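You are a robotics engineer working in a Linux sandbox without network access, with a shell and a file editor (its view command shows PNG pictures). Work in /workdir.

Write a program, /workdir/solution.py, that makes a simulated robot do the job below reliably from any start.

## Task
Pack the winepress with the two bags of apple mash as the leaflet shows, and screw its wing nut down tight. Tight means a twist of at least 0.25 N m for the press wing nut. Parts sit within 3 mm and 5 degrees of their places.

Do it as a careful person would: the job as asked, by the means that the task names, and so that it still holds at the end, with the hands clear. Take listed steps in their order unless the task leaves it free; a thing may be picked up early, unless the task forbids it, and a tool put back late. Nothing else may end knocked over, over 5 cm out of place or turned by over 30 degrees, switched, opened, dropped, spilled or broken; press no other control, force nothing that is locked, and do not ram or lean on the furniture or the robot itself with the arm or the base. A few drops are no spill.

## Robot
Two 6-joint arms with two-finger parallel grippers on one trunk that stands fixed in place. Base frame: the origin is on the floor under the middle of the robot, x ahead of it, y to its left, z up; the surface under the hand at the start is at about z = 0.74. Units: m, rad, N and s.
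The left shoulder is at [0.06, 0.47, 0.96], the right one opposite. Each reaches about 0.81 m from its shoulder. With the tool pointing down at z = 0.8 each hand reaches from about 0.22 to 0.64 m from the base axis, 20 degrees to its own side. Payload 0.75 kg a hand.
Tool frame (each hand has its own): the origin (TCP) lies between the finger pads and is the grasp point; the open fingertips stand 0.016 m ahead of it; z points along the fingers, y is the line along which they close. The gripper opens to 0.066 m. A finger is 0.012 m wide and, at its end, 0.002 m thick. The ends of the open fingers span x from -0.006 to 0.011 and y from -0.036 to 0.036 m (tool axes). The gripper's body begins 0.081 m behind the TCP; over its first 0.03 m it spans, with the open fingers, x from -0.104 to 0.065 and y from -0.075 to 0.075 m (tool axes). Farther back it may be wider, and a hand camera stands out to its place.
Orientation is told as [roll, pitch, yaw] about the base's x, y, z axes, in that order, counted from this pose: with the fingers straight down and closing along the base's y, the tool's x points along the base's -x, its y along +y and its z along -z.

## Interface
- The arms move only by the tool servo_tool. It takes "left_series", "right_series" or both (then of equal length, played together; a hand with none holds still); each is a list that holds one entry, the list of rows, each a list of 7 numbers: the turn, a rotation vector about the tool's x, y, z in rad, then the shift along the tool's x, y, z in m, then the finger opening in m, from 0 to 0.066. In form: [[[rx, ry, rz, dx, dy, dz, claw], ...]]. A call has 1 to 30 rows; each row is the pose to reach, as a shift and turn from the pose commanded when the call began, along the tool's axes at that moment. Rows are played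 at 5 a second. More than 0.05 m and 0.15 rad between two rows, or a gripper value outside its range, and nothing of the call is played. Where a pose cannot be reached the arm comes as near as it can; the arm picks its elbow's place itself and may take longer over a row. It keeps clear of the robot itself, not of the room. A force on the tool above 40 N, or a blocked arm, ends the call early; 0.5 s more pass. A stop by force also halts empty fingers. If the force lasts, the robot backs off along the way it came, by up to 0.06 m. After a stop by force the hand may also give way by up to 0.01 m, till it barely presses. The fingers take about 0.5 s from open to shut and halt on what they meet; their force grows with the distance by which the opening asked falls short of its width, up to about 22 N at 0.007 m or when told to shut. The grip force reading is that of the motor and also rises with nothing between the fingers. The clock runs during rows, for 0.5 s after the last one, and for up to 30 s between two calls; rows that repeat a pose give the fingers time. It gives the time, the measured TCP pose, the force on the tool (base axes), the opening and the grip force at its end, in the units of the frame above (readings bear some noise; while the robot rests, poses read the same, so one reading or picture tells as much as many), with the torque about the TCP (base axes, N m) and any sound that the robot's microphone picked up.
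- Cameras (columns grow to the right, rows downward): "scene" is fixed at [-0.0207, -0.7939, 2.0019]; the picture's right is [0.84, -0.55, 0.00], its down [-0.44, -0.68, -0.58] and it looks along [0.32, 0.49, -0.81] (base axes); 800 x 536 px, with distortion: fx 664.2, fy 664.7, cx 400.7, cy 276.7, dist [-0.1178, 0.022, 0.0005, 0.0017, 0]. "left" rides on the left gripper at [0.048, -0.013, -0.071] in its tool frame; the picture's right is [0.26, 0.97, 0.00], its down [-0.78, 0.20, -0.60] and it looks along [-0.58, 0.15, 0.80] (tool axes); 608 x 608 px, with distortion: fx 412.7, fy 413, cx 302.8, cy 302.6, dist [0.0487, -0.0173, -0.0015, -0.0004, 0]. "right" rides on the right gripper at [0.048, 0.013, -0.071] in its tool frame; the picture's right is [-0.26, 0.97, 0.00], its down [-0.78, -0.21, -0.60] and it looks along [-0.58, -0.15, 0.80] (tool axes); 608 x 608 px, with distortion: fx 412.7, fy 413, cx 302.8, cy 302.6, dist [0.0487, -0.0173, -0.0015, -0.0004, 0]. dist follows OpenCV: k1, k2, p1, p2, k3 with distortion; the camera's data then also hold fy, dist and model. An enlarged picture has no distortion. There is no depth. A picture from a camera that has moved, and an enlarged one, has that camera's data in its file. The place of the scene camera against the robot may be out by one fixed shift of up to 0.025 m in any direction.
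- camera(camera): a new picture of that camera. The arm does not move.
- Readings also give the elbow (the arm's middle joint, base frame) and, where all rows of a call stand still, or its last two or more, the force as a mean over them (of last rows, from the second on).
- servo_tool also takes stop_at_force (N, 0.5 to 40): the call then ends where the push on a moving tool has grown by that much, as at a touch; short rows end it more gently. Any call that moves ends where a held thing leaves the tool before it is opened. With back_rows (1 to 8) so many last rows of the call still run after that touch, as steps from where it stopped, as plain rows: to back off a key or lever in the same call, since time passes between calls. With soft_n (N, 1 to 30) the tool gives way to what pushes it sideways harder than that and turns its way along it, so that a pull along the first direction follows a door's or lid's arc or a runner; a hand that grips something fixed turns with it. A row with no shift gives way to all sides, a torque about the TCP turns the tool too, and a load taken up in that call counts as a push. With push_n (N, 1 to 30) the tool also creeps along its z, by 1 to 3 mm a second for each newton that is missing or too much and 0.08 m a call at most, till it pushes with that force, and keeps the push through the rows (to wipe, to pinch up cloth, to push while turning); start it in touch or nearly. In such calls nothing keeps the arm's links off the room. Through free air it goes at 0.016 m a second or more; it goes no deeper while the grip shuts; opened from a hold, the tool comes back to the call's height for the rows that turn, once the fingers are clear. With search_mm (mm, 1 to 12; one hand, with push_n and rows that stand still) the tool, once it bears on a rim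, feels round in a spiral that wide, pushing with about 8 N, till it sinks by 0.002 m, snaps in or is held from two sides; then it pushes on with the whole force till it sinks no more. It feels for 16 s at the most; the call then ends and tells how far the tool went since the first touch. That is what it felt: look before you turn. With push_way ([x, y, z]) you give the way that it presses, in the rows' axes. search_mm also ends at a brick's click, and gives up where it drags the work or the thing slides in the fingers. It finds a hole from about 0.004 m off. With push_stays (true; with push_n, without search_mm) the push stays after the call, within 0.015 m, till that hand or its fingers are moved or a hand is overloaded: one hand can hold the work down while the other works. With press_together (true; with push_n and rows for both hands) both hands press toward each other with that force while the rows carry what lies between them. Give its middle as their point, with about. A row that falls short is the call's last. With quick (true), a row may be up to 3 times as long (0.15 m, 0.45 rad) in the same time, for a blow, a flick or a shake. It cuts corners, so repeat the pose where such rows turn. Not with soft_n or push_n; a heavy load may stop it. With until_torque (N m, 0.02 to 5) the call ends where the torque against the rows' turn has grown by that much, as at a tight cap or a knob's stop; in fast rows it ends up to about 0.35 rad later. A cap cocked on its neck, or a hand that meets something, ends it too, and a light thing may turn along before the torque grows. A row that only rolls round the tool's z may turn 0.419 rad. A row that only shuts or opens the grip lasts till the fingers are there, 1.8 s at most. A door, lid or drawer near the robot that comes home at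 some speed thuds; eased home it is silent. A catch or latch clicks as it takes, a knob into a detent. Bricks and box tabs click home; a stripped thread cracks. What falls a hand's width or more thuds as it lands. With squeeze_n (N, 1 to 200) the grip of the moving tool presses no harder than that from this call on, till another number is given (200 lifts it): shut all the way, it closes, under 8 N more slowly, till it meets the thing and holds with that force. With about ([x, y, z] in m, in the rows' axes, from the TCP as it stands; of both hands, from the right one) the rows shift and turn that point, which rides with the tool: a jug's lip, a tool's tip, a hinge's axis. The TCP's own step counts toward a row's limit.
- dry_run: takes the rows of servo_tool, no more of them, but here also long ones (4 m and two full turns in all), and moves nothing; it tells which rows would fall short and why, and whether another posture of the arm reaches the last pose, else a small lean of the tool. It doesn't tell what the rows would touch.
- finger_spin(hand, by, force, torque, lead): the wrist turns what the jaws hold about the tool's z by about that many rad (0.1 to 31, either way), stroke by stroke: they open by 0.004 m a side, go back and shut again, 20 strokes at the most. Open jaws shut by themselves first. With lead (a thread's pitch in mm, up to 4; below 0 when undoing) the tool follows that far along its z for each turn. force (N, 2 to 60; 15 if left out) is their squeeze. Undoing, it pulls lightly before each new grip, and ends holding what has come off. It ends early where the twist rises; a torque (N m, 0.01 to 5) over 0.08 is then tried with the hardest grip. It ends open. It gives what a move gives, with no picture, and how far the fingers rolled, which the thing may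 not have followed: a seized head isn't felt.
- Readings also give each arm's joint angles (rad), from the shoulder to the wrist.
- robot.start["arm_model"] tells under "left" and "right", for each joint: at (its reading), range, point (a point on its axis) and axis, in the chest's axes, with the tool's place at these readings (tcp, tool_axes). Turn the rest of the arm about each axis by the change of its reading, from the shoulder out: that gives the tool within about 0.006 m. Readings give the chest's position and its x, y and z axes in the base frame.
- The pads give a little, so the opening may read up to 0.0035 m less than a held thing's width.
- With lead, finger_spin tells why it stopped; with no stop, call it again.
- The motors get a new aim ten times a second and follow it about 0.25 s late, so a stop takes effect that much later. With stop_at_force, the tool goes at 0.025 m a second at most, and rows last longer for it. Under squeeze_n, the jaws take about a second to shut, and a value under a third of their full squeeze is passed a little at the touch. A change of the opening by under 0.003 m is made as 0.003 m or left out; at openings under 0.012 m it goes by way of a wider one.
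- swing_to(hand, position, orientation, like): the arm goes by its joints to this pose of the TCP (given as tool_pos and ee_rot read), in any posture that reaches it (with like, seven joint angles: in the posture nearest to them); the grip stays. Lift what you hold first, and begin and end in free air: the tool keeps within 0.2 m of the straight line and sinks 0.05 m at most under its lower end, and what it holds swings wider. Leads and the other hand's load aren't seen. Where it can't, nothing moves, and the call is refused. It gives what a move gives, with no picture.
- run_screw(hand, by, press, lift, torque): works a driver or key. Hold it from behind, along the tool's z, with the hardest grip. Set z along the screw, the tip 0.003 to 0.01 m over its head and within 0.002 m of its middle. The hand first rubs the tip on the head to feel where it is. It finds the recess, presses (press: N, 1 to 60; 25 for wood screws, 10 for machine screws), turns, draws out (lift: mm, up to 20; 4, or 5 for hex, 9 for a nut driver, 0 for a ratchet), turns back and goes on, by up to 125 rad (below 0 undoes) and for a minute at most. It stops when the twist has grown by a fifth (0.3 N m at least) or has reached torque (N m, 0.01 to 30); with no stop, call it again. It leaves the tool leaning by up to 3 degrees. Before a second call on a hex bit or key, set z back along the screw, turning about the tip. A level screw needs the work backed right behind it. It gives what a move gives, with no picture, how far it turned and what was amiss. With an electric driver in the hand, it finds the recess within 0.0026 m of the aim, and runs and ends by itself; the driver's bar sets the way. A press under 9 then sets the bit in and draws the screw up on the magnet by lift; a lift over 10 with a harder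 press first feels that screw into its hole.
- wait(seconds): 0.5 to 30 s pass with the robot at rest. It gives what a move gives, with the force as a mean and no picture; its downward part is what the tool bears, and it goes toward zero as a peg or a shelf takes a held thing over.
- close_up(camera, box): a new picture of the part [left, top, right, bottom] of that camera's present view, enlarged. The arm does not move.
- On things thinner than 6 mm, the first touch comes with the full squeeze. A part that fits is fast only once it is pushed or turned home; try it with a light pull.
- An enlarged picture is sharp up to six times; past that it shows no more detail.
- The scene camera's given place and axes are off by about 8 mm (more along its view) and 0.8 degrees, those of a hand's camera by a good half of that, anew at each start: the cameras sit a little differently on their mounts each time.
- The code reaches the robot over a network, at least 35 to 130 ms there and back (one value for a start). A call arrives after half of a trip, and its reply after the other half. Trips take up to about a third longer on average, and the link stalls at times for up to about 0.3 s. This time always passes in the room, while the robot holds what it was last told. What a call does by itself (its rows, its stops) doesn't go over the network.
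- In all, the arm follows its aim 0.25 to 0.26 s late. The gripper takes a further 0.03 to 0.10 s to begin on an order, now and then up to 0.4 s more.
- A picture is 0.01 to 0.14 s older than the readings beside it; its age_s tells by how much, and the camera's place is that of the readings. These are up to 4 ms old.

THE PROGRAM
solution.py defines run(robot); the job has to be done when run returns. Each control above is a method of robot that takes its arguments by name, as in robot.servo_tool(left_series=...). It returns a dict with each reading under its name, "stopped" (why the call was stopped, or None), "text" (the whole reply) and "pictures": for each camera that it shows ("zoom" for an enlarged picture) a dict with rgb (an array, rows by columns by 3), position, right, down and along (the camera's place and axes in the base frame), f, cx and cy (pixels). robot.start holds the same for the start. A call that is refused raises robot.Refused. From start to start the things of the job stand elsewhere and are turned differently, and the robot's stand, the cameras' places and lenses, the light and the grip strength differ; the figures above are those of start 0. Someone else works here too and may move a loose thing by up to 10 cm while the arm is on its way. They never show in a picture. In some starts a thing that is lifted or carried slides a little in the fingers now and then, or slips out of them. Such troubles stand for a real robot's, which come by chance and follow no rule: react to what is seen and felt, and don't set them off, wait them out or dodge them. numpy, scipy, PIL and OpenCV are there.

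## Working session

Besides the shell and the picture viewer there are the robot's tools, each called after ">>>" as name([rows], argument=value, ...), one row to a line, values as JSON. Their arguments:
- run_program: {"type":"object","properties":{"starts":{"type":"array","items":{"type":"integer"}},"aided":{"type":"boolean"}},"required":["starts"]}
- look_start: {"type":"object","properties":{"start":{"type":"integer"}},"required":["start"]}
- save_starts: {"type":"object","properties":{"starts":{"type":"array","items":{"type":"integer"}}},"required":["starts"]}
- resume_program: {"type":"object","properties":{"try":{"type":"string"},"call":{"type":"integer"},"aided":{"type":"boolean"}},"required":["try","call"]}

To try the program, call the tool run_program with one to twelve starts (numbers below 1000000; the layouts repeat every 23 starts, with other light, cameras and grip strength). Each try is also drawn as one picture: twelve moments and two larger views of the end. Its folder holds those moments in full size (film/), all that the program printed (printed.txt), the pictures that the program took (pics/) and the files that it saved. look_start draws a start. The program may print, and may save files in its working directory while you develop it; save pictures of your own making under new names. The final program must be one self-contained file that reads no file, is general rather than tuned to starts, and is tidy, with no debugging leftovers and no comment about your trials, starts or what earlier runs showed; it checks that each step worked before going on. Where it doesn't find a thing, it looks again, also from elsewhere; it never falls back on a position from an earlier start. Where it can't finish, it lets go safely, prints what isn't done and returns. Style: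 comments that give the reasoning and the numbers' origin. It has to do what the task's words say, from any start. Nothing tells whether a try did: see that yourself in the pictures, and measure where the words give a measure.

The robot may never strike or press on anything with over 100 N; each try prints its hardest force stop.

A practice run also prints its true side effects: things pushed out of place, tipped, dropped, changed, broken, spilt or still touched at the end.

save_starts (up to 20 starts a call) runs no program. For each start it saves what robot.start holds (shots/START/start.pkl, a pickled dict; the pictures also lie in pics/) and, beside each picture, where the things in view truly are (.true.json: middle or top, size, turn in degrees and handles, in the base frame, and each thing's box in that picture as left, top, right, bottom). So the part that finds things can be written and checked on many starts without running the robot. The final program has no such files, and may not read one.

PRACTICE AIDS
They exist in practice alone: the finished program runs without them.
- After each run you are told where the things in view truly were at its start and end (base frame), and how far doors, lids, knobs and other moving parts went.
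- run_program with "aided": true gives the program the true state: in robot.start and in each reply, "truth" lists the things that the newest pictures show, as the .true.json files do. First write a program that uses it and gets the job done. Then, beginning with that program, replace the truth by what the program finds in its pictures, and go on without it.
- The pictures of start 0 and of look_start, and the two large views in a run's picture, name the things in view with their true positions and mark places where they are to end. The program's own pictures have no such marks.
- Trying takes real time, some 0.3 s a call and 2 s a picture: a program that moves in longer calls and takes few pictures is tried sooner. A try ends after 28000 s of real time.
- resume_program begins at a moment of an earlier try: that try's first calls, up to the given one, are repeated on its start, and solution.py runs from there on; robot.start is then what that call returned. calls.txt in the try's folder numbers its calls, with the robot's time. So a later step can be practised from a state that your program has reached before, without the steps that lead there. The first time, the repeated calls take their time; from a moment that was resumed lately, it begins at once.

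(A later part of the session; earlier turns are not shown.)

```bash
cd /workdir && wc -l src/* && cat src/65_plan.py
```

```text
   100 src/10_math.py
   103 src/20_solid.py
    86 src/25_parts.py
    96 src/35_view.py
   212 src/40_fit.py
   178 src/45_search.py
   244 src/50_arm.py
   145 src/55_kinds.py
   167 src/60_room.py
   217 src/65_plan.py
   473 src/70_bench.py
   137 src/75_crank.py
    82 src/77_shove.py
   437 src/80_job.py
  2677 total


# ---------------------------------------------------------------- choosing grasps

LOOK = 70 * MM                      # the hand looks at a part from this far back along its fingers
LIFT = 18 * MM
ROOMY, NARROW = 14 * MM, 5 * MM     # how much wider than a part the fingers open, with and without room


def backed(tools, by):
    return tools @ flat(z=-by)


def strain(arm, tools, reserve=0.0):
    """What it costs the arm to take up all of these poses [pose, grasp]: nothing well inside its
    range, more with a nearly straight elbow or wrist, where friction tells most, and inf beyond."""
    q = arm.joints(np.array(tools))
    cost = (np.maximum(1.1 - q[..., 2], 0) / 0.4) ** 2 + (np.maximum(0.6 - q[..., 4], 0) / 0.35) ** 2
    cost += (np.maximum(0.8 - q[..., 2], 0) / 0.12) ** 2
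    cost += (np.maximum(abs(q[..., 5]) - 2.6, 0) / 0.3) ** 2 + (np.maximum(q[..., 4] - 1.8, 0) / 0.3) ** 2
    steady = abs(np.diff(q, axis=0)).max(-1).max(0) < 1.5
    return np.where(reachable(q, reserve).all(0) & steady, cost.max(0), np.inf)


def tightness(gap):
    return np.inf if gap < 0 else 4 * max(1 - gap / (5 * MM), 0) ** 2 + 6 * (gap < SNUG)


def lift_of(kind):
    return LIFT + (24 * MM if kind is PINS else 0)      # a pin's prongs have to leave their holes


def leaning(tools, most):
    """What it costs that the hand leans: the part pivots sooner, and a camera that gets down to the
    level of the fingertips sees little. It stands 30 degrees off the fingers, towards the tool's x."""
    lean, sight = (np.arccos(np.clip(-tools[..., 2, :3] @ way, -1, 1)) for way in (UP, (-0.5, 0, 0.87)))
    return np.where(lean < most, 0.7 * (lean / (40 * DEG)) ** 2 + (np.maximum(sight - 55 * DEG, 0) / (18 * DEG)) ** 2, np.inf)


def pick_strain(arm, kind, tools):
    return strain(arm, [backed(tools, LOOK), tools, shifted(tools, lift_of(kind) * UP)]) + leaning(tools, 90 * DEG)


def rest_cost(arm, kind, attitude):
    """What it costs to set a part down so with each grasp; the hand's body has to stay clear of the table."""
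    tools = pose(rot=attitude) @ kind.grasps
    clear = carry(tools, arm.palm.corners)[..., 2].min(1) > (kind.shape.corners @ attitude[2]).min() + 12 * MM
    return np.where(clear, leaning(tools, 70 * DEG), np.inf)


def place_strain(arm, place, turned_by, grasps, reserve=0.0):
    tools = [place.target(turned_by, out, up) @ grasps for out, up in (*place.kind.way, (0, 0))]
    twists = (15 * DEG, 30 * DEG, 45 * DEG) if place.kind is NUTS else ()       # to start its thread
    tools += [place.target(turned_by - twist) @ grasps for twist in twists]
    return strain(arm, tools + [backed(tools[-1], LOOK)], reserve) + leaning(tools[0], (62 + 12 * reserve) * DEG)


def reach_gap(room, kind, at, grasp, opening):
    """The least gap as open fingers go to or come from a part at this pose."""
    q = room.arm.joints(np.array([backed(at @ grasp, by) for by in (0, 0.012, 0.03, 0.05, LOOK)]))
    return room.clearance(q, min(opening, WIDE_OPEN), between_fingers=[Body(kind.shape, at)], far=6 * MM).min()


def place_gap(room, place, turned_by, grasp, width):
    kind = place.kind
    tools = np.array([place.target(turned_by, out, up) @ grasp for out, up in (*kind.way, (0, 0))])
    gap = room.clearance(between(room.arm.joints(tools), 0.04), width, far=6 * MM).min()
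    return gap if gap < -2 * MM else min(gap, reach_gap(room, kind, place.target(turned_by), grasp, width + NARROW))


def cheapest(offers, surcharge, tries=150):
    """The (cost, offer) with the least sum of its known cost and a surcharge that is slow to work out."""
    best = np.inf, None
    for cost, *offer in sorted(offers, key=lambda o: o[0])[:tries]:
        if cost >= best[0]:
            break
        best = min(best, (cost + surcharge(*offer), offer), key=lambda b: b[0])
    return best


class Planner:
    """Weighs the ways of bringing one of some things to one of some places."""

    def __init__(self, bench, things, places, doubt=0):
        """`doubt` scatters the grasps' costs, so that one that has failed is not chosen again and again."""
        self.bench, self.things, self.places, self.kind = bench, things, places, places[0].kind
        self.costs = self.kind.costs + doubt * bench.chance.random(len(self.kind.costs))
        self.place_cost, self.pick_cost = lru_cache(None)(self.place_cost), lru_cache(None)(self.pick_cost)
        # For each arm and grasp that can serve a place: (cost, arm, grasp's number, place, turn).
        self.endings, self.meant = [], None
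        for arm in bench.arms:
            for place in places:
                for turned_by in place.turns:
                    costs = self.costs + place_strain(arm, place, turned_by, self.kind.grasps)
                    self.endings += [(costs[k], arm, k, place, turned_by) for k in np.flatnonzero((costs < np.inf) & self.kind.true)]

    def place_cost(self, arm, k, place, turned_by):
        room = self.bench.room(arm, [t for t in self.things if t.place is place or t is arm.load])
        return tightness(place_gap(room, place, turned_by, self.kind.grasps[k], self.kind.widths[k]))

    def pick_cost(self, arm, k, thing):
        room, kind = self.bench.room(arm, [thing]), self.kind
        return tightness(reach_gap(room, kind, thing.pose, kind.grasps[k], kind.widths[k] + NARROW + 2 * MM))

    def pick(self, limit):
        """(arm, grasp's number, thing): for one move if that costs less than the limit, else for the first of two,
        between which the part is set down nearer to the press or changes hands. The part and its
        place are chosen so that the next part can still reach the other place."""
        kind = self.kind
        strains = {(arm, thing): np.where(kind.usual | (not thing.upright), pick_strain(arm, kind, thing.pose @ kind.grasps), np.inf)
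                   for arm in self.bench.arms for thing in self.things}

        def surcharge(arm, k, thing, place, turned_by):
            cost = self.place_cost(arm, k, place, turned_by)
            return cost if cost == np.inf else cost + self.pick_cost(arm, k, thing)

        taken = {thing.place for thing in self.things}
        moves = {(thing, place): cheapest([(cost + 0.5 * strains[arm, thing][k], arm, k, thing, place, turned_by)
                                           for cost, arm, k, to, turned_by in self.endings if to is place], surcharge, tries=250)
                 for thing in self.things for place in self.places if thing.place is place or place not in taken and not thing.place}
        cheap = {pair: cost for pair, (cost, _) in moves.items() if cost < limit}
        if cheap:
            pair = min(cheap, key=lambda pair: 1.1 * cheap[pair] + min([20] + [cheap[p] for p in cheap if not {*p} & {*pair}]))
            self.meant = pair[1]
            return moves[pair][1][:3]
        resting = np.min([rest_cost(self.bench.arms[0], kind, attitude) + index // 2 * 2 for index, (attitude, _) in enumerate(kind.rests)], 0)
        offers = [(self.costs[k] + min(resting[k], 8) + 0.5 * costs[k], arm, k, thing)
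                  for (arm, thing), costs in strains.items() for k in np.flatnonzero(costs < np.inf)]
        return cheapest(offers, self.pick_cost, tries=600)[1]

    def place(self, arm):
        """(place, turn) for the part as it now lies in the hand, or None."""
        grasp, room = inv(arm.grip), self.bench.room(arm, [arm.load])
        taken = {thing.place for thing in self.things if thing is not arm.load}
        offers = [(place_strain(arm, place, turned_by, grasp[None], 0.6)[0] + 5 * (place is not self.meant), place, turned_by)
                  for place in self.places if place not in taken for turned_by in place.turns]
        return cheapest(offers, lambda place, turned_by: tightness(place_gap(room, place, turned_by, grasp, arm.width) + 2 * MM))[1]

    def free_spots(self, arm, attitude, fall):
        """Poses on the table, with their costs, at which this hand can set its load down in that way."""
        kind, area, berth = self.kind, self.bench.area, (25 if self.kind is PINS else 10) * MM
        x, y, yaw = (v.ravel() for v in np.meshgrid(np.arange(area[0] + 0.04, 0.66, 0.02), np.arange(-0.45, 0.45, 0.02),
                                                    np.arange(24) * 15 * DEG))
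        # Where the fingertips reach lower than the part, it is let go that much above the table.
        tips = np.vstack([apply(tip.pose, tip.shape.corners) for tip in arm.fingers(inv(arm.grip), FINGER_TIPS, width=arm.width + ROOMY)])
        foot = np.r_[(attitude @ kind.shape.middle)[:2], min((kind.shape.corners @ attitude[2]).min(), (tips @ attitude[2]).min() - 3 * MM)]
        poses = pose(np.c_[x, y, np.full(x.size, TABLE)], about(2, yaw)) @ pose(-foot, attitude)
        costs = pick_strain(arm, kind, poses @ inv(arm.grip))
        costs += 2 * norm(poses[:, :2, 3] - arm.load.pose[:2, 3]) + 3 * norm(poses[:, :2, 3] - self.bench.press.pose[:2, 3])
        poses, costs = poses[costs < np.inf], costs[costs < np.inf]
        for points in (kind.shape.cloud(30 * MM)[::4], kind.shape.cloud(14 * MM)):
            spread = carry(poses, np.vstack([points, apply(fall, points)]))
            free = (spread[..., 0].min(1) > area[0] + 0.02) & (gaps_to(spread, self.bench.bodies([arm.load]), berth + MM) > berth)
            poses, costs = poses[free], costs[free]
        # There has to be room above too: under the dish a part would fit, but not the hand.
        roomy = norm(carry(poses @ fall, kind.shape.middle[None])[:, 0, :2] - self.bench.press.pose[:2, 3]) > 0.12 + berth
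        return poses[roomy], costs[roomy]

    def stopover(self, arm, attitude, fall):
        """A free spot where the held part can be set down and taken up again for its place. Failing
        that, the one most easily reached, from where it can be moved on once more; or None."""
        kind, room, (poses, down) = self.kind, self.bench.room(arm), self.free_spots(arm, attitude, fall)
        landed = poses @ fall

        @lru_cache(None)
        def set_down(n):
            return tightness(reach_gap(room, kind, poses[n], inv(arm.grip), arm.width + ROOMY))

        def surcharge(n, taker, k):
            if set_down(n) == np.inf:
                return np.inf
            opening = kind.widths[k] + ROOMY
            return set_down(n) + tightness(reach_gap(self.bench.room(taker, [arm.load]), kind, landed[n], kind.grasps[k], opening))

        onward, served = [], 0
        for cost, taker, k, place, turned_by in sorted(self.endings, key=lambda ending: ending[0]):
            if served == 20 or not len(poses) or landed[0, 2, 2] > 0.9 and not kind.usual[k]:
                continue
            costs = cost + down + pick_strain(taker, kind, landed @ kind.grasps[k])
            if (costs < np.inf).any() and self.place_cost(taker, k, place, turned_by) < np.inf:
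                costs += self.place_cost(taker, k, place, turned_by)
                onward += [(costs[n], n, taker, k) for n in np.argsort(costs)[:120:4] if costs[n] < np.inf]
                served += 1
        nearer = [(down[n], n) for n in np.argsort(down)[::7]]
        offer = cheapest(onward, surcharge, tries=400)[1] or cheapest(nearer, set_down, tries=400)[1]
        return offer and poses[offer[0]]

    def meeting(self, giver):
        """(pose in mid-air, grasp's number) for the other hand to take the part over, or None.
        Best is a grasp with which it can go on to a place; else one with which it can stand it up."""
        kind, taker, chance = self.kind, giver.twin, np.random.default_rng(0)
        spots = chance.uniform((0.24, -0.12, TABLE + 0.16), (0.5, 0.12, TABLE + 0.5), (12000, 3))
        given = pose(spots, Rotation.from_quat(chance.normal(size=(len(spots), 4))).as_matrix())
        giving = strain(giver, [given, backed(given, LOOK)]) + 5 * (spots[:, 2] - TABLE)
        given, giving = given[giving < np.inf], giving[giving < np.inf]
        poses, onward = given @ giver.grip, np.where(kind.usual & kind.true, kind.costs + 12, np.inf)
        for cost, arm, k, place, turned_by in sorted(self.endings, key=lambda ending: ending[0])[:300]:
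            if arm is taker and kind.usual[k]:
                onward[k] = min(onward[k], cost + self.place_cost(arm, k, place, turned_by))
        onward += leaning(kind.grasps, 90 * DEG)

        def surcharge(n, k):
            cost = 0
            for arm, grasp, width, other, tool in ((taker, kind.grasps[k], kind.widths[k], giver, given[n]),
                                                   (giver, inv(giver.grip), giver.width, taker, poses[n] @ kind.grasps[k])):
                hand = other.bodies(other.joints(tool), kind.widths[k] if other is taker else None)
                room = Room(arm, self.bench.bodies([giver.load]) + hand, self.bench.area)
                cost += 2 * tightness(reach_gap(room, kind, poses[n], grasp, width + NARROW + 2 * MM) - MM)
            return cost

        offers = []
        for k in np.flatnonzero(onward < np.inf):
            taken = poses @ kind.grasps[k]
            costs = onward[k] + giving + strain(taker, [backed(taken, LOOK), taken])
            offers += [(costs[n], n, k) for n in np.argsort(costs)[:9:4] if costs[n] < np.inf]
        offer = cheapest(offers, surcharge, tries=600)[1]
        return offer and (poses[offer[0]], offer[1])
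```

```bash
cd /workdir && cat src/70_bench.py
```

```text
# ---------------------------------------------------------------- knowing where everything is

PLAIN_MATCH = 0.3                   # least score at which the press counts as seen; a perfect match gives 1


def spread_of(across, up, tilt, yaw):
    return np.array([across * MM, across * MM, up * MM, tilt * DEG, tilt * DEG, yaw * DEG])


def as_hiders(bodies):
    return [Body(body.shape, body.pose) for body in bodies]


def loosen(views, spot):
    """Let a fit correct these hand cameras by what the arm's model may be out, a hand's length away."""
    for view in views:
        view.camera.expect(view.camera.guess, spread_of(1.5, 1.5, 0.3, 0.3), pose(spot))


class Bench:
    """The work top as the program knows it. The press, where the scene camera first sees it, fixes
    the frame; each arm is then calibrated against the press."""

    def __init__(self, robot):
        self.robot, self.arms = robot, [Arm(robot, name) for name in ("left", "right")]
        self.arms[0].twin, self.arms[1].twin = self.arms[::-1]
        self.scene = Node(stated_pose(robot.start["pictures"]["scene"]))
        self.fixtures, self.things, self.chance = [], [], np.random.default_rng(0)
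        self.mishaps, self.lost = [], []        # spots at which something went wrong, and parts lost sight of

    def bodies(self, without=()):
        return self.fixtures + [thing for thing in self.things if thing not in without]

    def room(self, arm, without=(), alone=True):
        return Room(arm, self.bodies([*without, arm.load]) + ([] if alone else arm.twin.bodies()), self.area)

    # -- moving about

    def travel(self, arm, goal, berth=WIDE):
        arm.fix, arm.watching = np.eye(4), False
        for q in self.room(arm, alone=False).route(goal, berth):
            arm.follow([q], 0.35 if arm.load else 0.8)

    def park(self, arm):
        if abs(arm.goal - arm.parked).max() > 0.1:
            self.travel(arm, arm.parked)

    def viewpoints(self, arm, spot, distances, berth, also=()):
        """Clear postures in which the hand's camera sees a spot, above the fingers in its picture."""
        count, chance, room = 1500, self.chance, self.room(arm, alone=False)
        away = unit(chance.normal(0, 0.6, (count, 3)) + UP + unit(arm.base[:3, 3] - spot) * 0.6)
        right = unit(np.cross(away, chance.normal(size=(count, 3))))
        cameras = pose(spot + away * chance.uniform(*distances, (count, 1)),
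                       np.stack([right, np.cross(right, away), -away], -1) @ about(0, -14 * DEG))
        tools = cameras @ inv(arm.mount)
        q = arm.joints(tools)[(strain(arm, [tools, tools]) < 0.5) & (tools[:, 2, 2] < -0.4)][:160]
        room.bodies += also
        return q[room.clearance(q, arm.opening, fine=False, far=berth + MM) > berth] if len(q) else q

    def watch(self, arm, targets):
        """One picture tells a held part's distance poorly, and the fingers hide much of it. So post the
        other hand where it sees most of the part at these poses, and across this hand's line of sight."""
        watcher, shape, tools = arm.twin, arm.load.shape, targets @ inv(arm.grip)
        hands = [arm.bodies(arm.joints(tool)) for tool in (*tools, backed(tools[-1], LOOK))]
        spot, points = apply(targets[-1], shape.middle), shape.cloud(shape.radius / 5)
        watcher.opening = WIDE_OPEN
        options = self.viewpoints(watcher, spot, (0.17, 0.27), 0.025, sum(hands, []))

        def merit(q):
            eye = (watcher.tool(q) @ watcher.mount)[:3, 3]
            shown = [np.mean(trace([Body(shape, at), *hand, *self.bodies([arm.load])], eye, unit(apply(at, points) - eye))[1] == 0)
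                     for at, hand in list(zip(targets, hands))[-2:]]
            return sum(shown) * norm(np.cross(unit(eye - spot), unit((tools[-1] @ arm.mount)[:3, 3] - spot))) / norm(eye - spot)

        if len(options):
            self.travel(watcher, max(options, key=merit))
            watcher.watching = True

    # -- pictures

    def overview(self, sharp=False):
        """The scene camera's view; a sharp one is pieced together from four enlarged quarters."""
        whole = self.robot.camera(camera="scene")["pictures"]["scene"]
        height, width = whole["rgb"].shape[:2]
        boxes = [[int(v) for v in (x * width, y * height, (x + 0.51) * width, (y + 0.51) * height)]
                 for x in (0, 0.49) for y in (0, 0.49)] if sharp else []
        view = stitched(whole, [self.robot.close_up(camera="scene", box=box)["pictures"]["zoom"] for box in boxes], self.scene)
        view.blockers = [body for arm in self.arms for body in arm.bodies()]
        view.gain = view.focal * MM / (self.scene.pose[2, 3] - TABLE) * 0.8
        return view

    def clear_overview(self):
        """A sharp one of the whole top. A parked arm that still hides some of it gets out of the way meanwhile."""
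        eye, spots = self.scene.pose[:3, 3], np.stack(np.meshgrid(np.arange(0.22, 0.8, 0.03), np.arange(-0.6, 0.6, 0.03), TABLE), -1)
        in_the_way = [arm for arm in self.arms if trace(arm.bodies(), eye, unit(spots.reshape(-1, 3) - eye))[1].max() >= 0]
        for arm in in_the_way:
            arm.follow(arm.retreat)
        view = self.overview(sharp=True)
        for arm in in_the_way:
            arm.follow([arm.retreat[0], arm.parked])
        return view

    def look(self, arm, spot):
        """The hand camera's view, from where the arm's model puts it."""
        view = View(self.robot.camera(camera=arm.name)["pictures"][arm.name], Node(arm.tool() @ arm.mount))
        view.riders, view.blockers = arm.fingers(inv(arm.mount)), arm.twin.bodies()
        view.gain = view.focal * MM / max(norm(spot - view.camera.pose[:3, 3]), 0.09)
        return view

    def refit(self, views, spot, across, thing=None, within=0.16):
        """Fit the loose parts near a spot to the hand's views. The arm's own error is taken up by
        the parts, so that they are right as seen from this hand."""
        near = [t for t in self.things if t is thing or not t.place and norm(t.middle - spot) < within]
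        for t in near:
            t.expect(t.pose, spread_of(across, 1.3, 0.5, across) if t.upright and not self.held(t) else spread_of(*[across] * 4))
        every = fit(views, self.bodies(), (2 * across, across, 2))
        for t in near:
            count, share = support(every, t)
            t.expect(t.pose if count > 25 and share > t.least_share else t.guess)
        return every

    def locate(self, thing, views, across):
        count, share = support(self.refit(views, thing.middle, across, thing), thing)
        if count < 12 or share < thing.least_share:
            self.lose(thing)
            raise Trouble(f"the {thing.kind.name} is not where it was")

    def views_of_press(self, arm, doubtful=None):
        """This hand's view and the watching one's, their cameras corrected against the press. The arm's model
        is good to about 0.7 mm at the fingertips. The parts in the press may have been nudged, so they are fitted too."""
        lookers, views = [arm] + [arm.twin] * arm.twin.watching, []
        for looker, slack in zip(lookers, (0.7, 1.5)):
            looker.fix = np.eye(4)
            spot = apply(arm.tool(), PAD)
            views.append(self.look(looker, spot))
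            views[-1].camera.expect(views[-1].camera.pose, spread_of(slack, slack, 0.25, 0.25), pose(spot))
        seated = {t: t.pose for t in self.things if t.place and t.resting and t is not doubtful}
        for t, before in seated.items():
            t.expect(t.inspected, spread_of(1.2, 0.05, 0.05, 1))
            t.pose = before
        others = as_hiders(t for t in self.things if t not in seated and t is not arm.load)
        if arm.load:                    # seen by both cameras, it ties them together
            others.append(Body(arm.load.shape, arm.tool() @ arm.grip, spread_of(2, 2, 2, 2), arm.load.rough))
        every = fit(views, [*self.fixtures, *seated, *others], (5, 2))
        for t, before in seated.items():
            count, share = support(every, t)
            t.expect(t.pose if count > 60 and share > 0.7 else before)
        arm.fix = views[0].camera.pose @ inv(views[0].camera.guess)
        for view in views:
            view.camera.expect(view.camera.pose)
        return views

    def see_load(self, arm, views):
        """Find how the held part lies in the hand. The pads fix it across the closing line, but it may slide
        along them and pivot. It is expected where it was last known for sure, unless another pose is plainly better."""
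        tool, load, sure = arm.tool(), arm.load, len(views) > 1
        hiders = as_hiders(self.bodies([load]))

        def tried(start, slack, reaches):
            body = Body(load.shape, tool @ arm.gripped, rough=load.rough)
            body.expect(body.pose, np.array([slack * MM, 0.7 * MM, slack * MM, DEG, 1.5 * slack * DEG, 2 * DEG]), tool @ pose(PAD))
            body.pose = tool @ start
            count, share = support(fit(views, [body] + hiders, reaches), body)
            return share * min(count / 20, 1), inv(tool) @ body.pose

        share, grip = tried(arm.grip, 2.5 if sure else 1.5, (4, 1.5))
        if share < min(arm.grip_seen - 0.06, 0.85):
            pivots = [pose(PAD) @ pose(rot=about(1, angle * DEG)) @ pose(-PAD) @ arm.grip for angle in (0, 10, -10, 20, -20)]
            other = max((tried(start, 5, (10, 5, 1.5)) for start in pivots), key=lambda result: result[0])
            if other[0] > max(share + 0.06, 0.62):
                (share, grip), sure = other, True
        if share > 0.5:
            arm.grip, arm.grip_seen, arm.gripped = grip, share, grip if sure else arm.gripped
        load.expect(tool @ arm.grip)
        return share > 0.5

    def inspect(self, thing, views):
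        """Fit a part that has been put in: once level on its seat, which gives the sharper answer,
        and once free. It rests on its seat unless the free fit matches clearly better."""
        seated = flat(*thing.middle[:2], thing.place.frame[2, 3], yaw_of(thing.pose)) @ pose(-thing.shape.middle * (1, 1, 0))
        results = []
        for at, spread, bonus in ((seated, spread_of(3, 0.1, 0.1, 3), 0.1), (thing.pose, spread_of(3, 3, 3, 3), 0)):
            thing.expect(at, spread)
            results.append((support(fit(views, self.bodies(), (7, 3, 1.5)), thing)[1] + bonus, bonus > 0, thing.pose))
        share, level, at = max(results, key=lambda result: result[0])
        thing.expect(at)
        thing.inspected = at
        thing.resting = level or thing.kind is NUTS and at[2, 3] < seated[2, 3]      # it may be some way down its thread
        if share < 0.6:
            self.lose(thing)
        return share >= 0.6

    def undisturbed(self):
        """Whether the scene camera shows no bare table where a loose part should lie."""
        view = self.overview()
        # The scene camera's error moves the outlines by some millimetres, so only table well clear of anything counts.
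        green = ndimage.minimum_filter(colour_chances(view.rgb)[..., GREEN], int(12 * view.gain) | 1)
        for thing in (t for t in self.things if not t.place and t.kind is not PINS):
            pixels = view.project(apply(thing.pose, thing.shape.cloud(9 * MM)))
            pixels = pixels[view.inside(pixels)]
            pixels = pixels[trace([thing] + view.hiders, self.scene.pose[:3, 3], view.rays(pixels))[1] == 0].round().astype(int)
            if len(pixels) > 10 and green[pixels[:, 1], pixels[:, 0]].mean() > 0.55:
                return False
        return True

    # -- when something is not where it was

    def missing(self, kind):
        return kind.count - sum(thing.kind is kind for thing in self.things)

    def held(self, thing):
        return any(arm.load is thing for arm in self.arms)

    def lose(self, thing):
        if self.held(thing):
            return
        self.things.remove(thing)
        self.mishaps.append(thing.middle)
        self.lost.append(thing)
        for pin in [t for t in self.things if thing.kind is HOLDERS and t.kind is PINS and norm(t.middle - thing.middle) < 0.05]:
            self.things.remove(pin)

    def survey(self):
        """Strike out the loose parts that the scene camera no longer shows, then look for all that
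        is missing: where it was last seen, where the scene camera hints, and all round the press."""
        for arm in self.arms:
            self.park(arm)
        view, ring = self.clear_overview(), [about(2, angle) @ (0.15, 0, 0) for angle in np.arange(6) * 60 * DEG]
        for thing in [t for t in self.things if not t.place and t.kind is not PINS]:
            trial = Body(thing.shape, thing.pose, spread_of(5, 1, 1, 4), thing.rough)
            count, share = support(fit([view], [trial] + as_hiders(self.bodies([thing])), (8, 4)), trial)
            if count > 12 and share < 0.6:
                self.lose(thing)
        evidence, seen = Evidence(view, self.bodies(), self.area), []
        top = apply(self.press.pose, (0, 0, 0.13))
        hints = [spot for kind in filter(self.missing, KINDS) for spot in evidence.leads(kind.shape)]
        below = [np.r_[spot[:2], TABLE + 0.02] for spot in self.mishaps]
        if any(norm((spot - top)[:2]) < 0.16 and spot[2] > TABLE + 0.06 for spot in self.mishaps):
            self.check_press()
        for spot in hints[:1] + below + hints[1:] + [top, *apply(self.press.pose, ring)]:
            if any(map(self.missing, KINDS)) and all(norm(spot - other) > 0.05 for other in seen):
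                self.examine(spot)
                seen.append(spot)
        self.mishaps, self.lost = [], [thing for thing in self.lost if self.missing(thing.kind)]

    def look_round(self, spot, distances):
        """Up to three views of a spot: from above, and from two sides that differ as much as may be."""
        offers = []
        for arm in self.arms:
            arm.opening = WIDE_OPEN
            options = self.viewpoints(arm, spot, distances, 0.035)
            sides = unit((arm.tool(options) @ arm.mount)[:, :3, 3] - spot)
            steep = sides[:, 2] > min(0.72, np.median(np.r_[sides[:, 2], 0]))
            offers.append((np.sum(sides[:, 2] > 0.72) - 100 * norm(arm.base[:3, 3] - spot), arm, options[steep], sides[steep]))
        _, arm, options, sides = max(offers, key=lambda offer: offer[0])
        self.park(arm.twin)
        views = []
        for _ in range(min(len(options), 3)):
            used = [unit(view.camera.pose[:3, 3] - spot) for view in views]
            self.travel(arm, options[(np.minimum(norm(sides[:, None] - used).min(1), 0.7) if used else sides[:, 2]).argmax()])
            views.append(self.look(arm, spot))
        return views

    def check_press(self):
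        """Measure the parts in the press once more, now from above and with no hand in the way."""
        spot = apply(self.press.pose, (0, 0, 0.13))
        views = self.look_round(spot, (0.19, 0.25))
        self.inspect_all(views, spot)
        for thing in self.things:
            thing.checked = True

    def inspect_all(self, views, spot):
        seated = [t for t in self.things if t.place and t.kind is not NUTS]
        for t in seated:
            t.expect(t.pose, spread_of(2, 0.1, 0.1, 2) if t.resting else spread_of(3, 3, 3, 3))
        loosen(views, spot)
        every = fit(views, self.fixtures + seated + as_hiders(t for t in self.things if t not in seated), (6, 3, 1.5))
        for view in views:
            view.camera.expect(view.camera.pose)
        plain = [t for t in seated if support(every, t)[0] > (40 if t.kind is PINS else 120)]
        for t in seated:
            t.expect(t.pose if t in plain else t.guess)
        for t in plain:
            self.inspect(t, views)

    def examine(self, spot):
        """Add the missing parts that lie near a spot."""
        views = self.look_round(spot, (0.24, 0.32))
        if views:
            self.refit(views, spot, 5)
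            self.add_missing(views, spot)

    def add_missing(self, views, spot):
        for kind in KINDS:
            for _ in range(self.missing(kind)):
                thing = kind is PINS and self.pin_in_hole(views) or self.make_out(kind, views, spot)
                if thing is None:
                    break
                self.things.append(thing)
                for place in self.vacancies(kind):
                    if offset(kind.shape, thing.pose, place.target(place.nearest_turn(thing.pose))) < (18 if kind is NUTS else 12) * MM:
                        thing.place = place
                        self.inspect(thing, views)
                        break

    def vacancies(self, kind):
        return [p for places in self.steps for p in places if p.kind is kind and not any(t.place is p for t in self.things)]

    def pin_in_hole(self, views):
        """A pin not yet known that stands in the holder or the baskets' sockets, where only its head shows, or None."""
        holes = [t.pose @ hole for t in self.things for hole in HOLES if t.kind is HOLDERS]
        holes += [place.target(place.turns[0]) for place in self.vacancies(PINS) if not self.vacancies(BASKETS)]
        for pin in (Thing(PINS, at) for at in holes):
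            if all(norm(pin.middle - t.middle) > 0.02 for t in self.things if t.kind is PINS):
                pin.expect(pin.pose, spread_of(3, 3, 3, 3), pose(pin.middle))
                count, share = support(fit(views, [pin] + as_hiders(self.bodies()), (7, 4, 2)), pin)
                pin.expect(pin.pose)
                if count > 40 and share > pin.least_share:
                    return pin
        return None

    def make_out(self, kind, views, spot):
        """The part of this kind that the views show near a spot, lying in any attitude, or None."""
        shape, hiders = kind.shape, as_hiders(self.bodies())
        evidences = [Evidence(view, hiders, self.area) for view in views]
        usual = [place.target(place.turns[0]) for place in self.vacancies(kind)] + [t.pose for t in self.lost if t.kind is kind]
        flips = [pose(shape.middle, about(axis, np.pi)) @ pose(-shape.middle) for axis in range(3)]

        def tried(at):
            thing = Thing(kind, at)
            thing.expect(at, spread_of(6, 6, 8, 8), pose(thing.middle))
            loosen(views, thing.middle)
            count, share = support(fit(views, [thing] + hiders, (9, 4, 2)), thing)
            points = apply(thing.pose, shape.cloud(shape.radius / 9))[None].astype(np.float32)
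            sound = (gaps_to(points[0, :, None], hiders, MM) < -4 * MM).mean() < 0.2
            stray = sum(evidence.cover(shape, points)[0] for evidence in evidences) / (len(views) * shape.radius ** 2)
            for view in views:
                view.camera.expect(view.camera.guess)
            likely = sound and stray > 0.05
            return count * (share - 0.4) * (1 if likely else 0.01), thing, likely and count * (share - 0.6) > 8

        starts = [settled(shape, at) for at in tumbled(shape, evidences, spot, self.chance)]
        starts += [at for at in usual if norm(at[:3, 3] - spot) < 0.2]
        best = max((tried(at) for at in starts), key=lambda result: result[0])
        # The best may still be the wrong way round, or caught on a neighbouring edge.
        jolts = [step(self.chance.normal(0, (0.08 * shape.radius,) * 3 + (0.08, 0.08, 0.2))) for _ in range(10)]
        for change in flips + jolts:
            best = max(best, tried(settled(shape, best[1].pose @ change)), key=lambda result: result[0])
        _, thing, plain = best
        at = thing.pose @ flips[0] if kind.two_faced and thing.pose[2, 2] < 0 else thing.pose
        middle = apply(at, shape.middle)
        if at[2, 2] > np.cos(5 * DEG) and abs(at[2, 3] - TABLE) < 8 * MM:
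            at = pose(middle, about(2, yaw_of(at))) @ pose(-shape.middle)
        thing.expect(at)
        return thing if plain else None

    # -- at the start

    def set_up(self):
        for arm in self.arms:
            arm.anchor()
            arm.follow([arm.parked])
        view = self.clear_overview()
        self.area = table_area(view)
        self.find_fixtures(view)
        self.steps = leaflet_steps(self.press.pose)
        self.find_parts(view)
        views = [view]
        for arm in self.arms:
            self.see_fingers(arm)
            views += self.calibrate(arm)
            self.park(arm)
        # The hands' views also put the loose parts right, and through them the scene camera.
        self.scene.expect(self.scene.pose, spread_of(10, 15, 1, 1.5), self.press.pose)
        for across in (7, 4):
            self.refit(views, self.press.pose[:3, 3], across, within=1.0)
        self.scene.expect(self.scene.pose)
        self.area = table_area(view)

    def spot_press(self, evidence):
        """Roughly where the press stands. If the scene camera doesn't show it plainly, the hands look from
        high above. Uncalibrated as they are, they serve best to tell which of its doubtful matches is meant."""
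        found = evidence.matches(PRESS, tries=3)
        if found and found[0][0] > PLAIN_MATCH:
            return found[0][1]
        for y in (0.15, -0.15):
            views = self.look_round(np.array([0.45, y, TABLE + 0.15]), (0.35, 0.45))
            for arm in self.arms:
                self.park(arm)
            for view in views:
                for score, at in Evidence(view, [], self.area).matches(PRESS, tries=3):
                    if score > PLAIN_MATCH:
                        return next((match for _, match in found if norm((match - at)[:3, 3]) < 0.08), at)
        raise Trouble("the press is not in sight")

    def find_fixtures(self, view):
        evidence = Evidence(view, [], self.area)
        at = self.spot_press(evidence)
        # Its three feet fit in three ways; the spout and the rib tell which is right.
        options = [Body(PRESS, at @ flat(yaw=yaw), spread_of(8, 0.01, 0.01, 8), 0.3 * MM) for yaw in (0, 120 * DEG, -120 * DEG)]
        self.press = max(options, key=lambda body: np.prod(support(fit([view], [body], (12, 6, 4)), body)))
        self.press.expect(self.press.pose)
        evidence.account_for([self.press])
        self.fixtures = [self.press] + [Body(LEAFLET, at) for _, at in evidence.matches(LEAFLET, tries=3)[:1]]

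    def find_parts(self, view):
        """The parts that stand upright on the table. The surest go first, and what they account
        for is no longer mistaken for a piece of their neighbours in the second round."""
        for least in (0.45, 0.25):
            evidence, found = Evidence(view, self.bodies(), self.area), []
            hiders = as_hiders(self.bodies())
            for kind in filter(self.missing, KINDS[:-1]):
                shape = FULL_HOLDER if kind is HOLDERS else kind.shape
                for score, at in evidence.matches(shape, kind.period)[:kind.count + 3]:
                    body = Body(shape, at, spread_of(5, 0.01, 0.01, 6), kind.rough)
                    count, share = support(fit([view], [body] + hiders, (8, 4)), body)
                    found += [(score * share, kind, body.pose)] if count * (share - 0.6) > 3 else []
            for merit, kind, at in sorted(found, key=lambda match: -match[0] * match[1].shape.radius ** 0.5):
                points = apply(at, kind.shape.cloud(9 * MM))[:, None].astype(np.float32)
                if merit > least and self.missing(kind) and (gaps_to(points, self.bodies(), MM) < 0).mean() < 0.1:
                    self.things.append(Thing(kind, at))
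        self.things += [Thing(PINS, thing.pose @ hole) for thing in self.things if thing.kind is HOLDERS for hole in HOLES]

    def see_fingers(self, arm):
        """Where the camera sits on the hand, from how it sees the fingertips at two openings."""
        for opening in (0.024, WIDE_OPEN):
            arm.set_fingers(opening)
            view = self.look(arm, arm.tool()[:3, 3])
            tool = arm.tool()
            tips = arm.fingers(tool, FINGER_TIPS, rough=0.3 * MM)
            view.riders, view.blockers = [], arm.fingers(tool, FINGER_ROOTS)
            results = []
            for depth in (0, 8 * MM, -8 * MM):
                view.camera.expect(tool @ arm.mount @ flat(z=depth), spread_of(7, 7, 0.7, 0.7))
                _, share = support(fit([view], tips, (14, 8, 4, 1.5)), *tips)
                results.append((share, inv(tool) @ view.camera.pose, view.camera.information))
            share, mount, information = max(results, key=lambda result: result[0])
            if share > 0.7:
                arm.sightings.append((None, mount, information))
                arm.calibrate()

    def calibrate(self, arm):
        """Look at the press from postures that differ as much as may be. Until the first looks
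        have told otherwise, the hand may be 6 degrees and several centimetres from its readings.
        Returns the views."""
        postures, views = [], []
        for _ in range(14):
            rough = len(postures) < 2
            berth = (0.09, 0.06, 0.04)[min(len(postures), 2)]
            spot = apply(self.press.pose, (0, 0, 0.07))
            options = self.viewpoints(arm, spot, (0.3, 0.45) if rough else (0.22, 0.4), berth)
            novelty = norm((options[:, None] - np.array(postures or [arm.goal])) * (2, 2, 2, 1, 1, 0.3)).min(1)
            try:
                self.travel(arm, options[novelty.argmax() if postures else novelty.argsort()[self.chance.integers(5)]], berth)
            except Trouble:             # another posture will do as well
                arm.anchor()
                continue
            view = self.look(arm, spot)
            view.camera.expect(view.camera.pose, spread_of(*((30, 30, 6, 6) if rough else (10, 10, 2, 2))))
            align(view, self.bodies(), (14 if rough else 5) * DEG, (10 if rough else 3) * DEG)
            count, share = support(fit([view], self.fixtures + as_hiders(self.things), (25, 12, 5, 2)), self.press)
            if count > 100 and share > 0.55:
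                arm.sightings.append((arm.q, view.camera.pose, view.camera.information))
                arm.calibrate()
                postures.append(arm.q)
                views.append(view)
            if len(postures) == 7:
                for q, view in zip(postures, views):
                    view.camera.expect(arm.tool(q) @ arm.mount)
                return views
        raise Trouble(f"the {arm.name} hand's camera does not make out the press")
```

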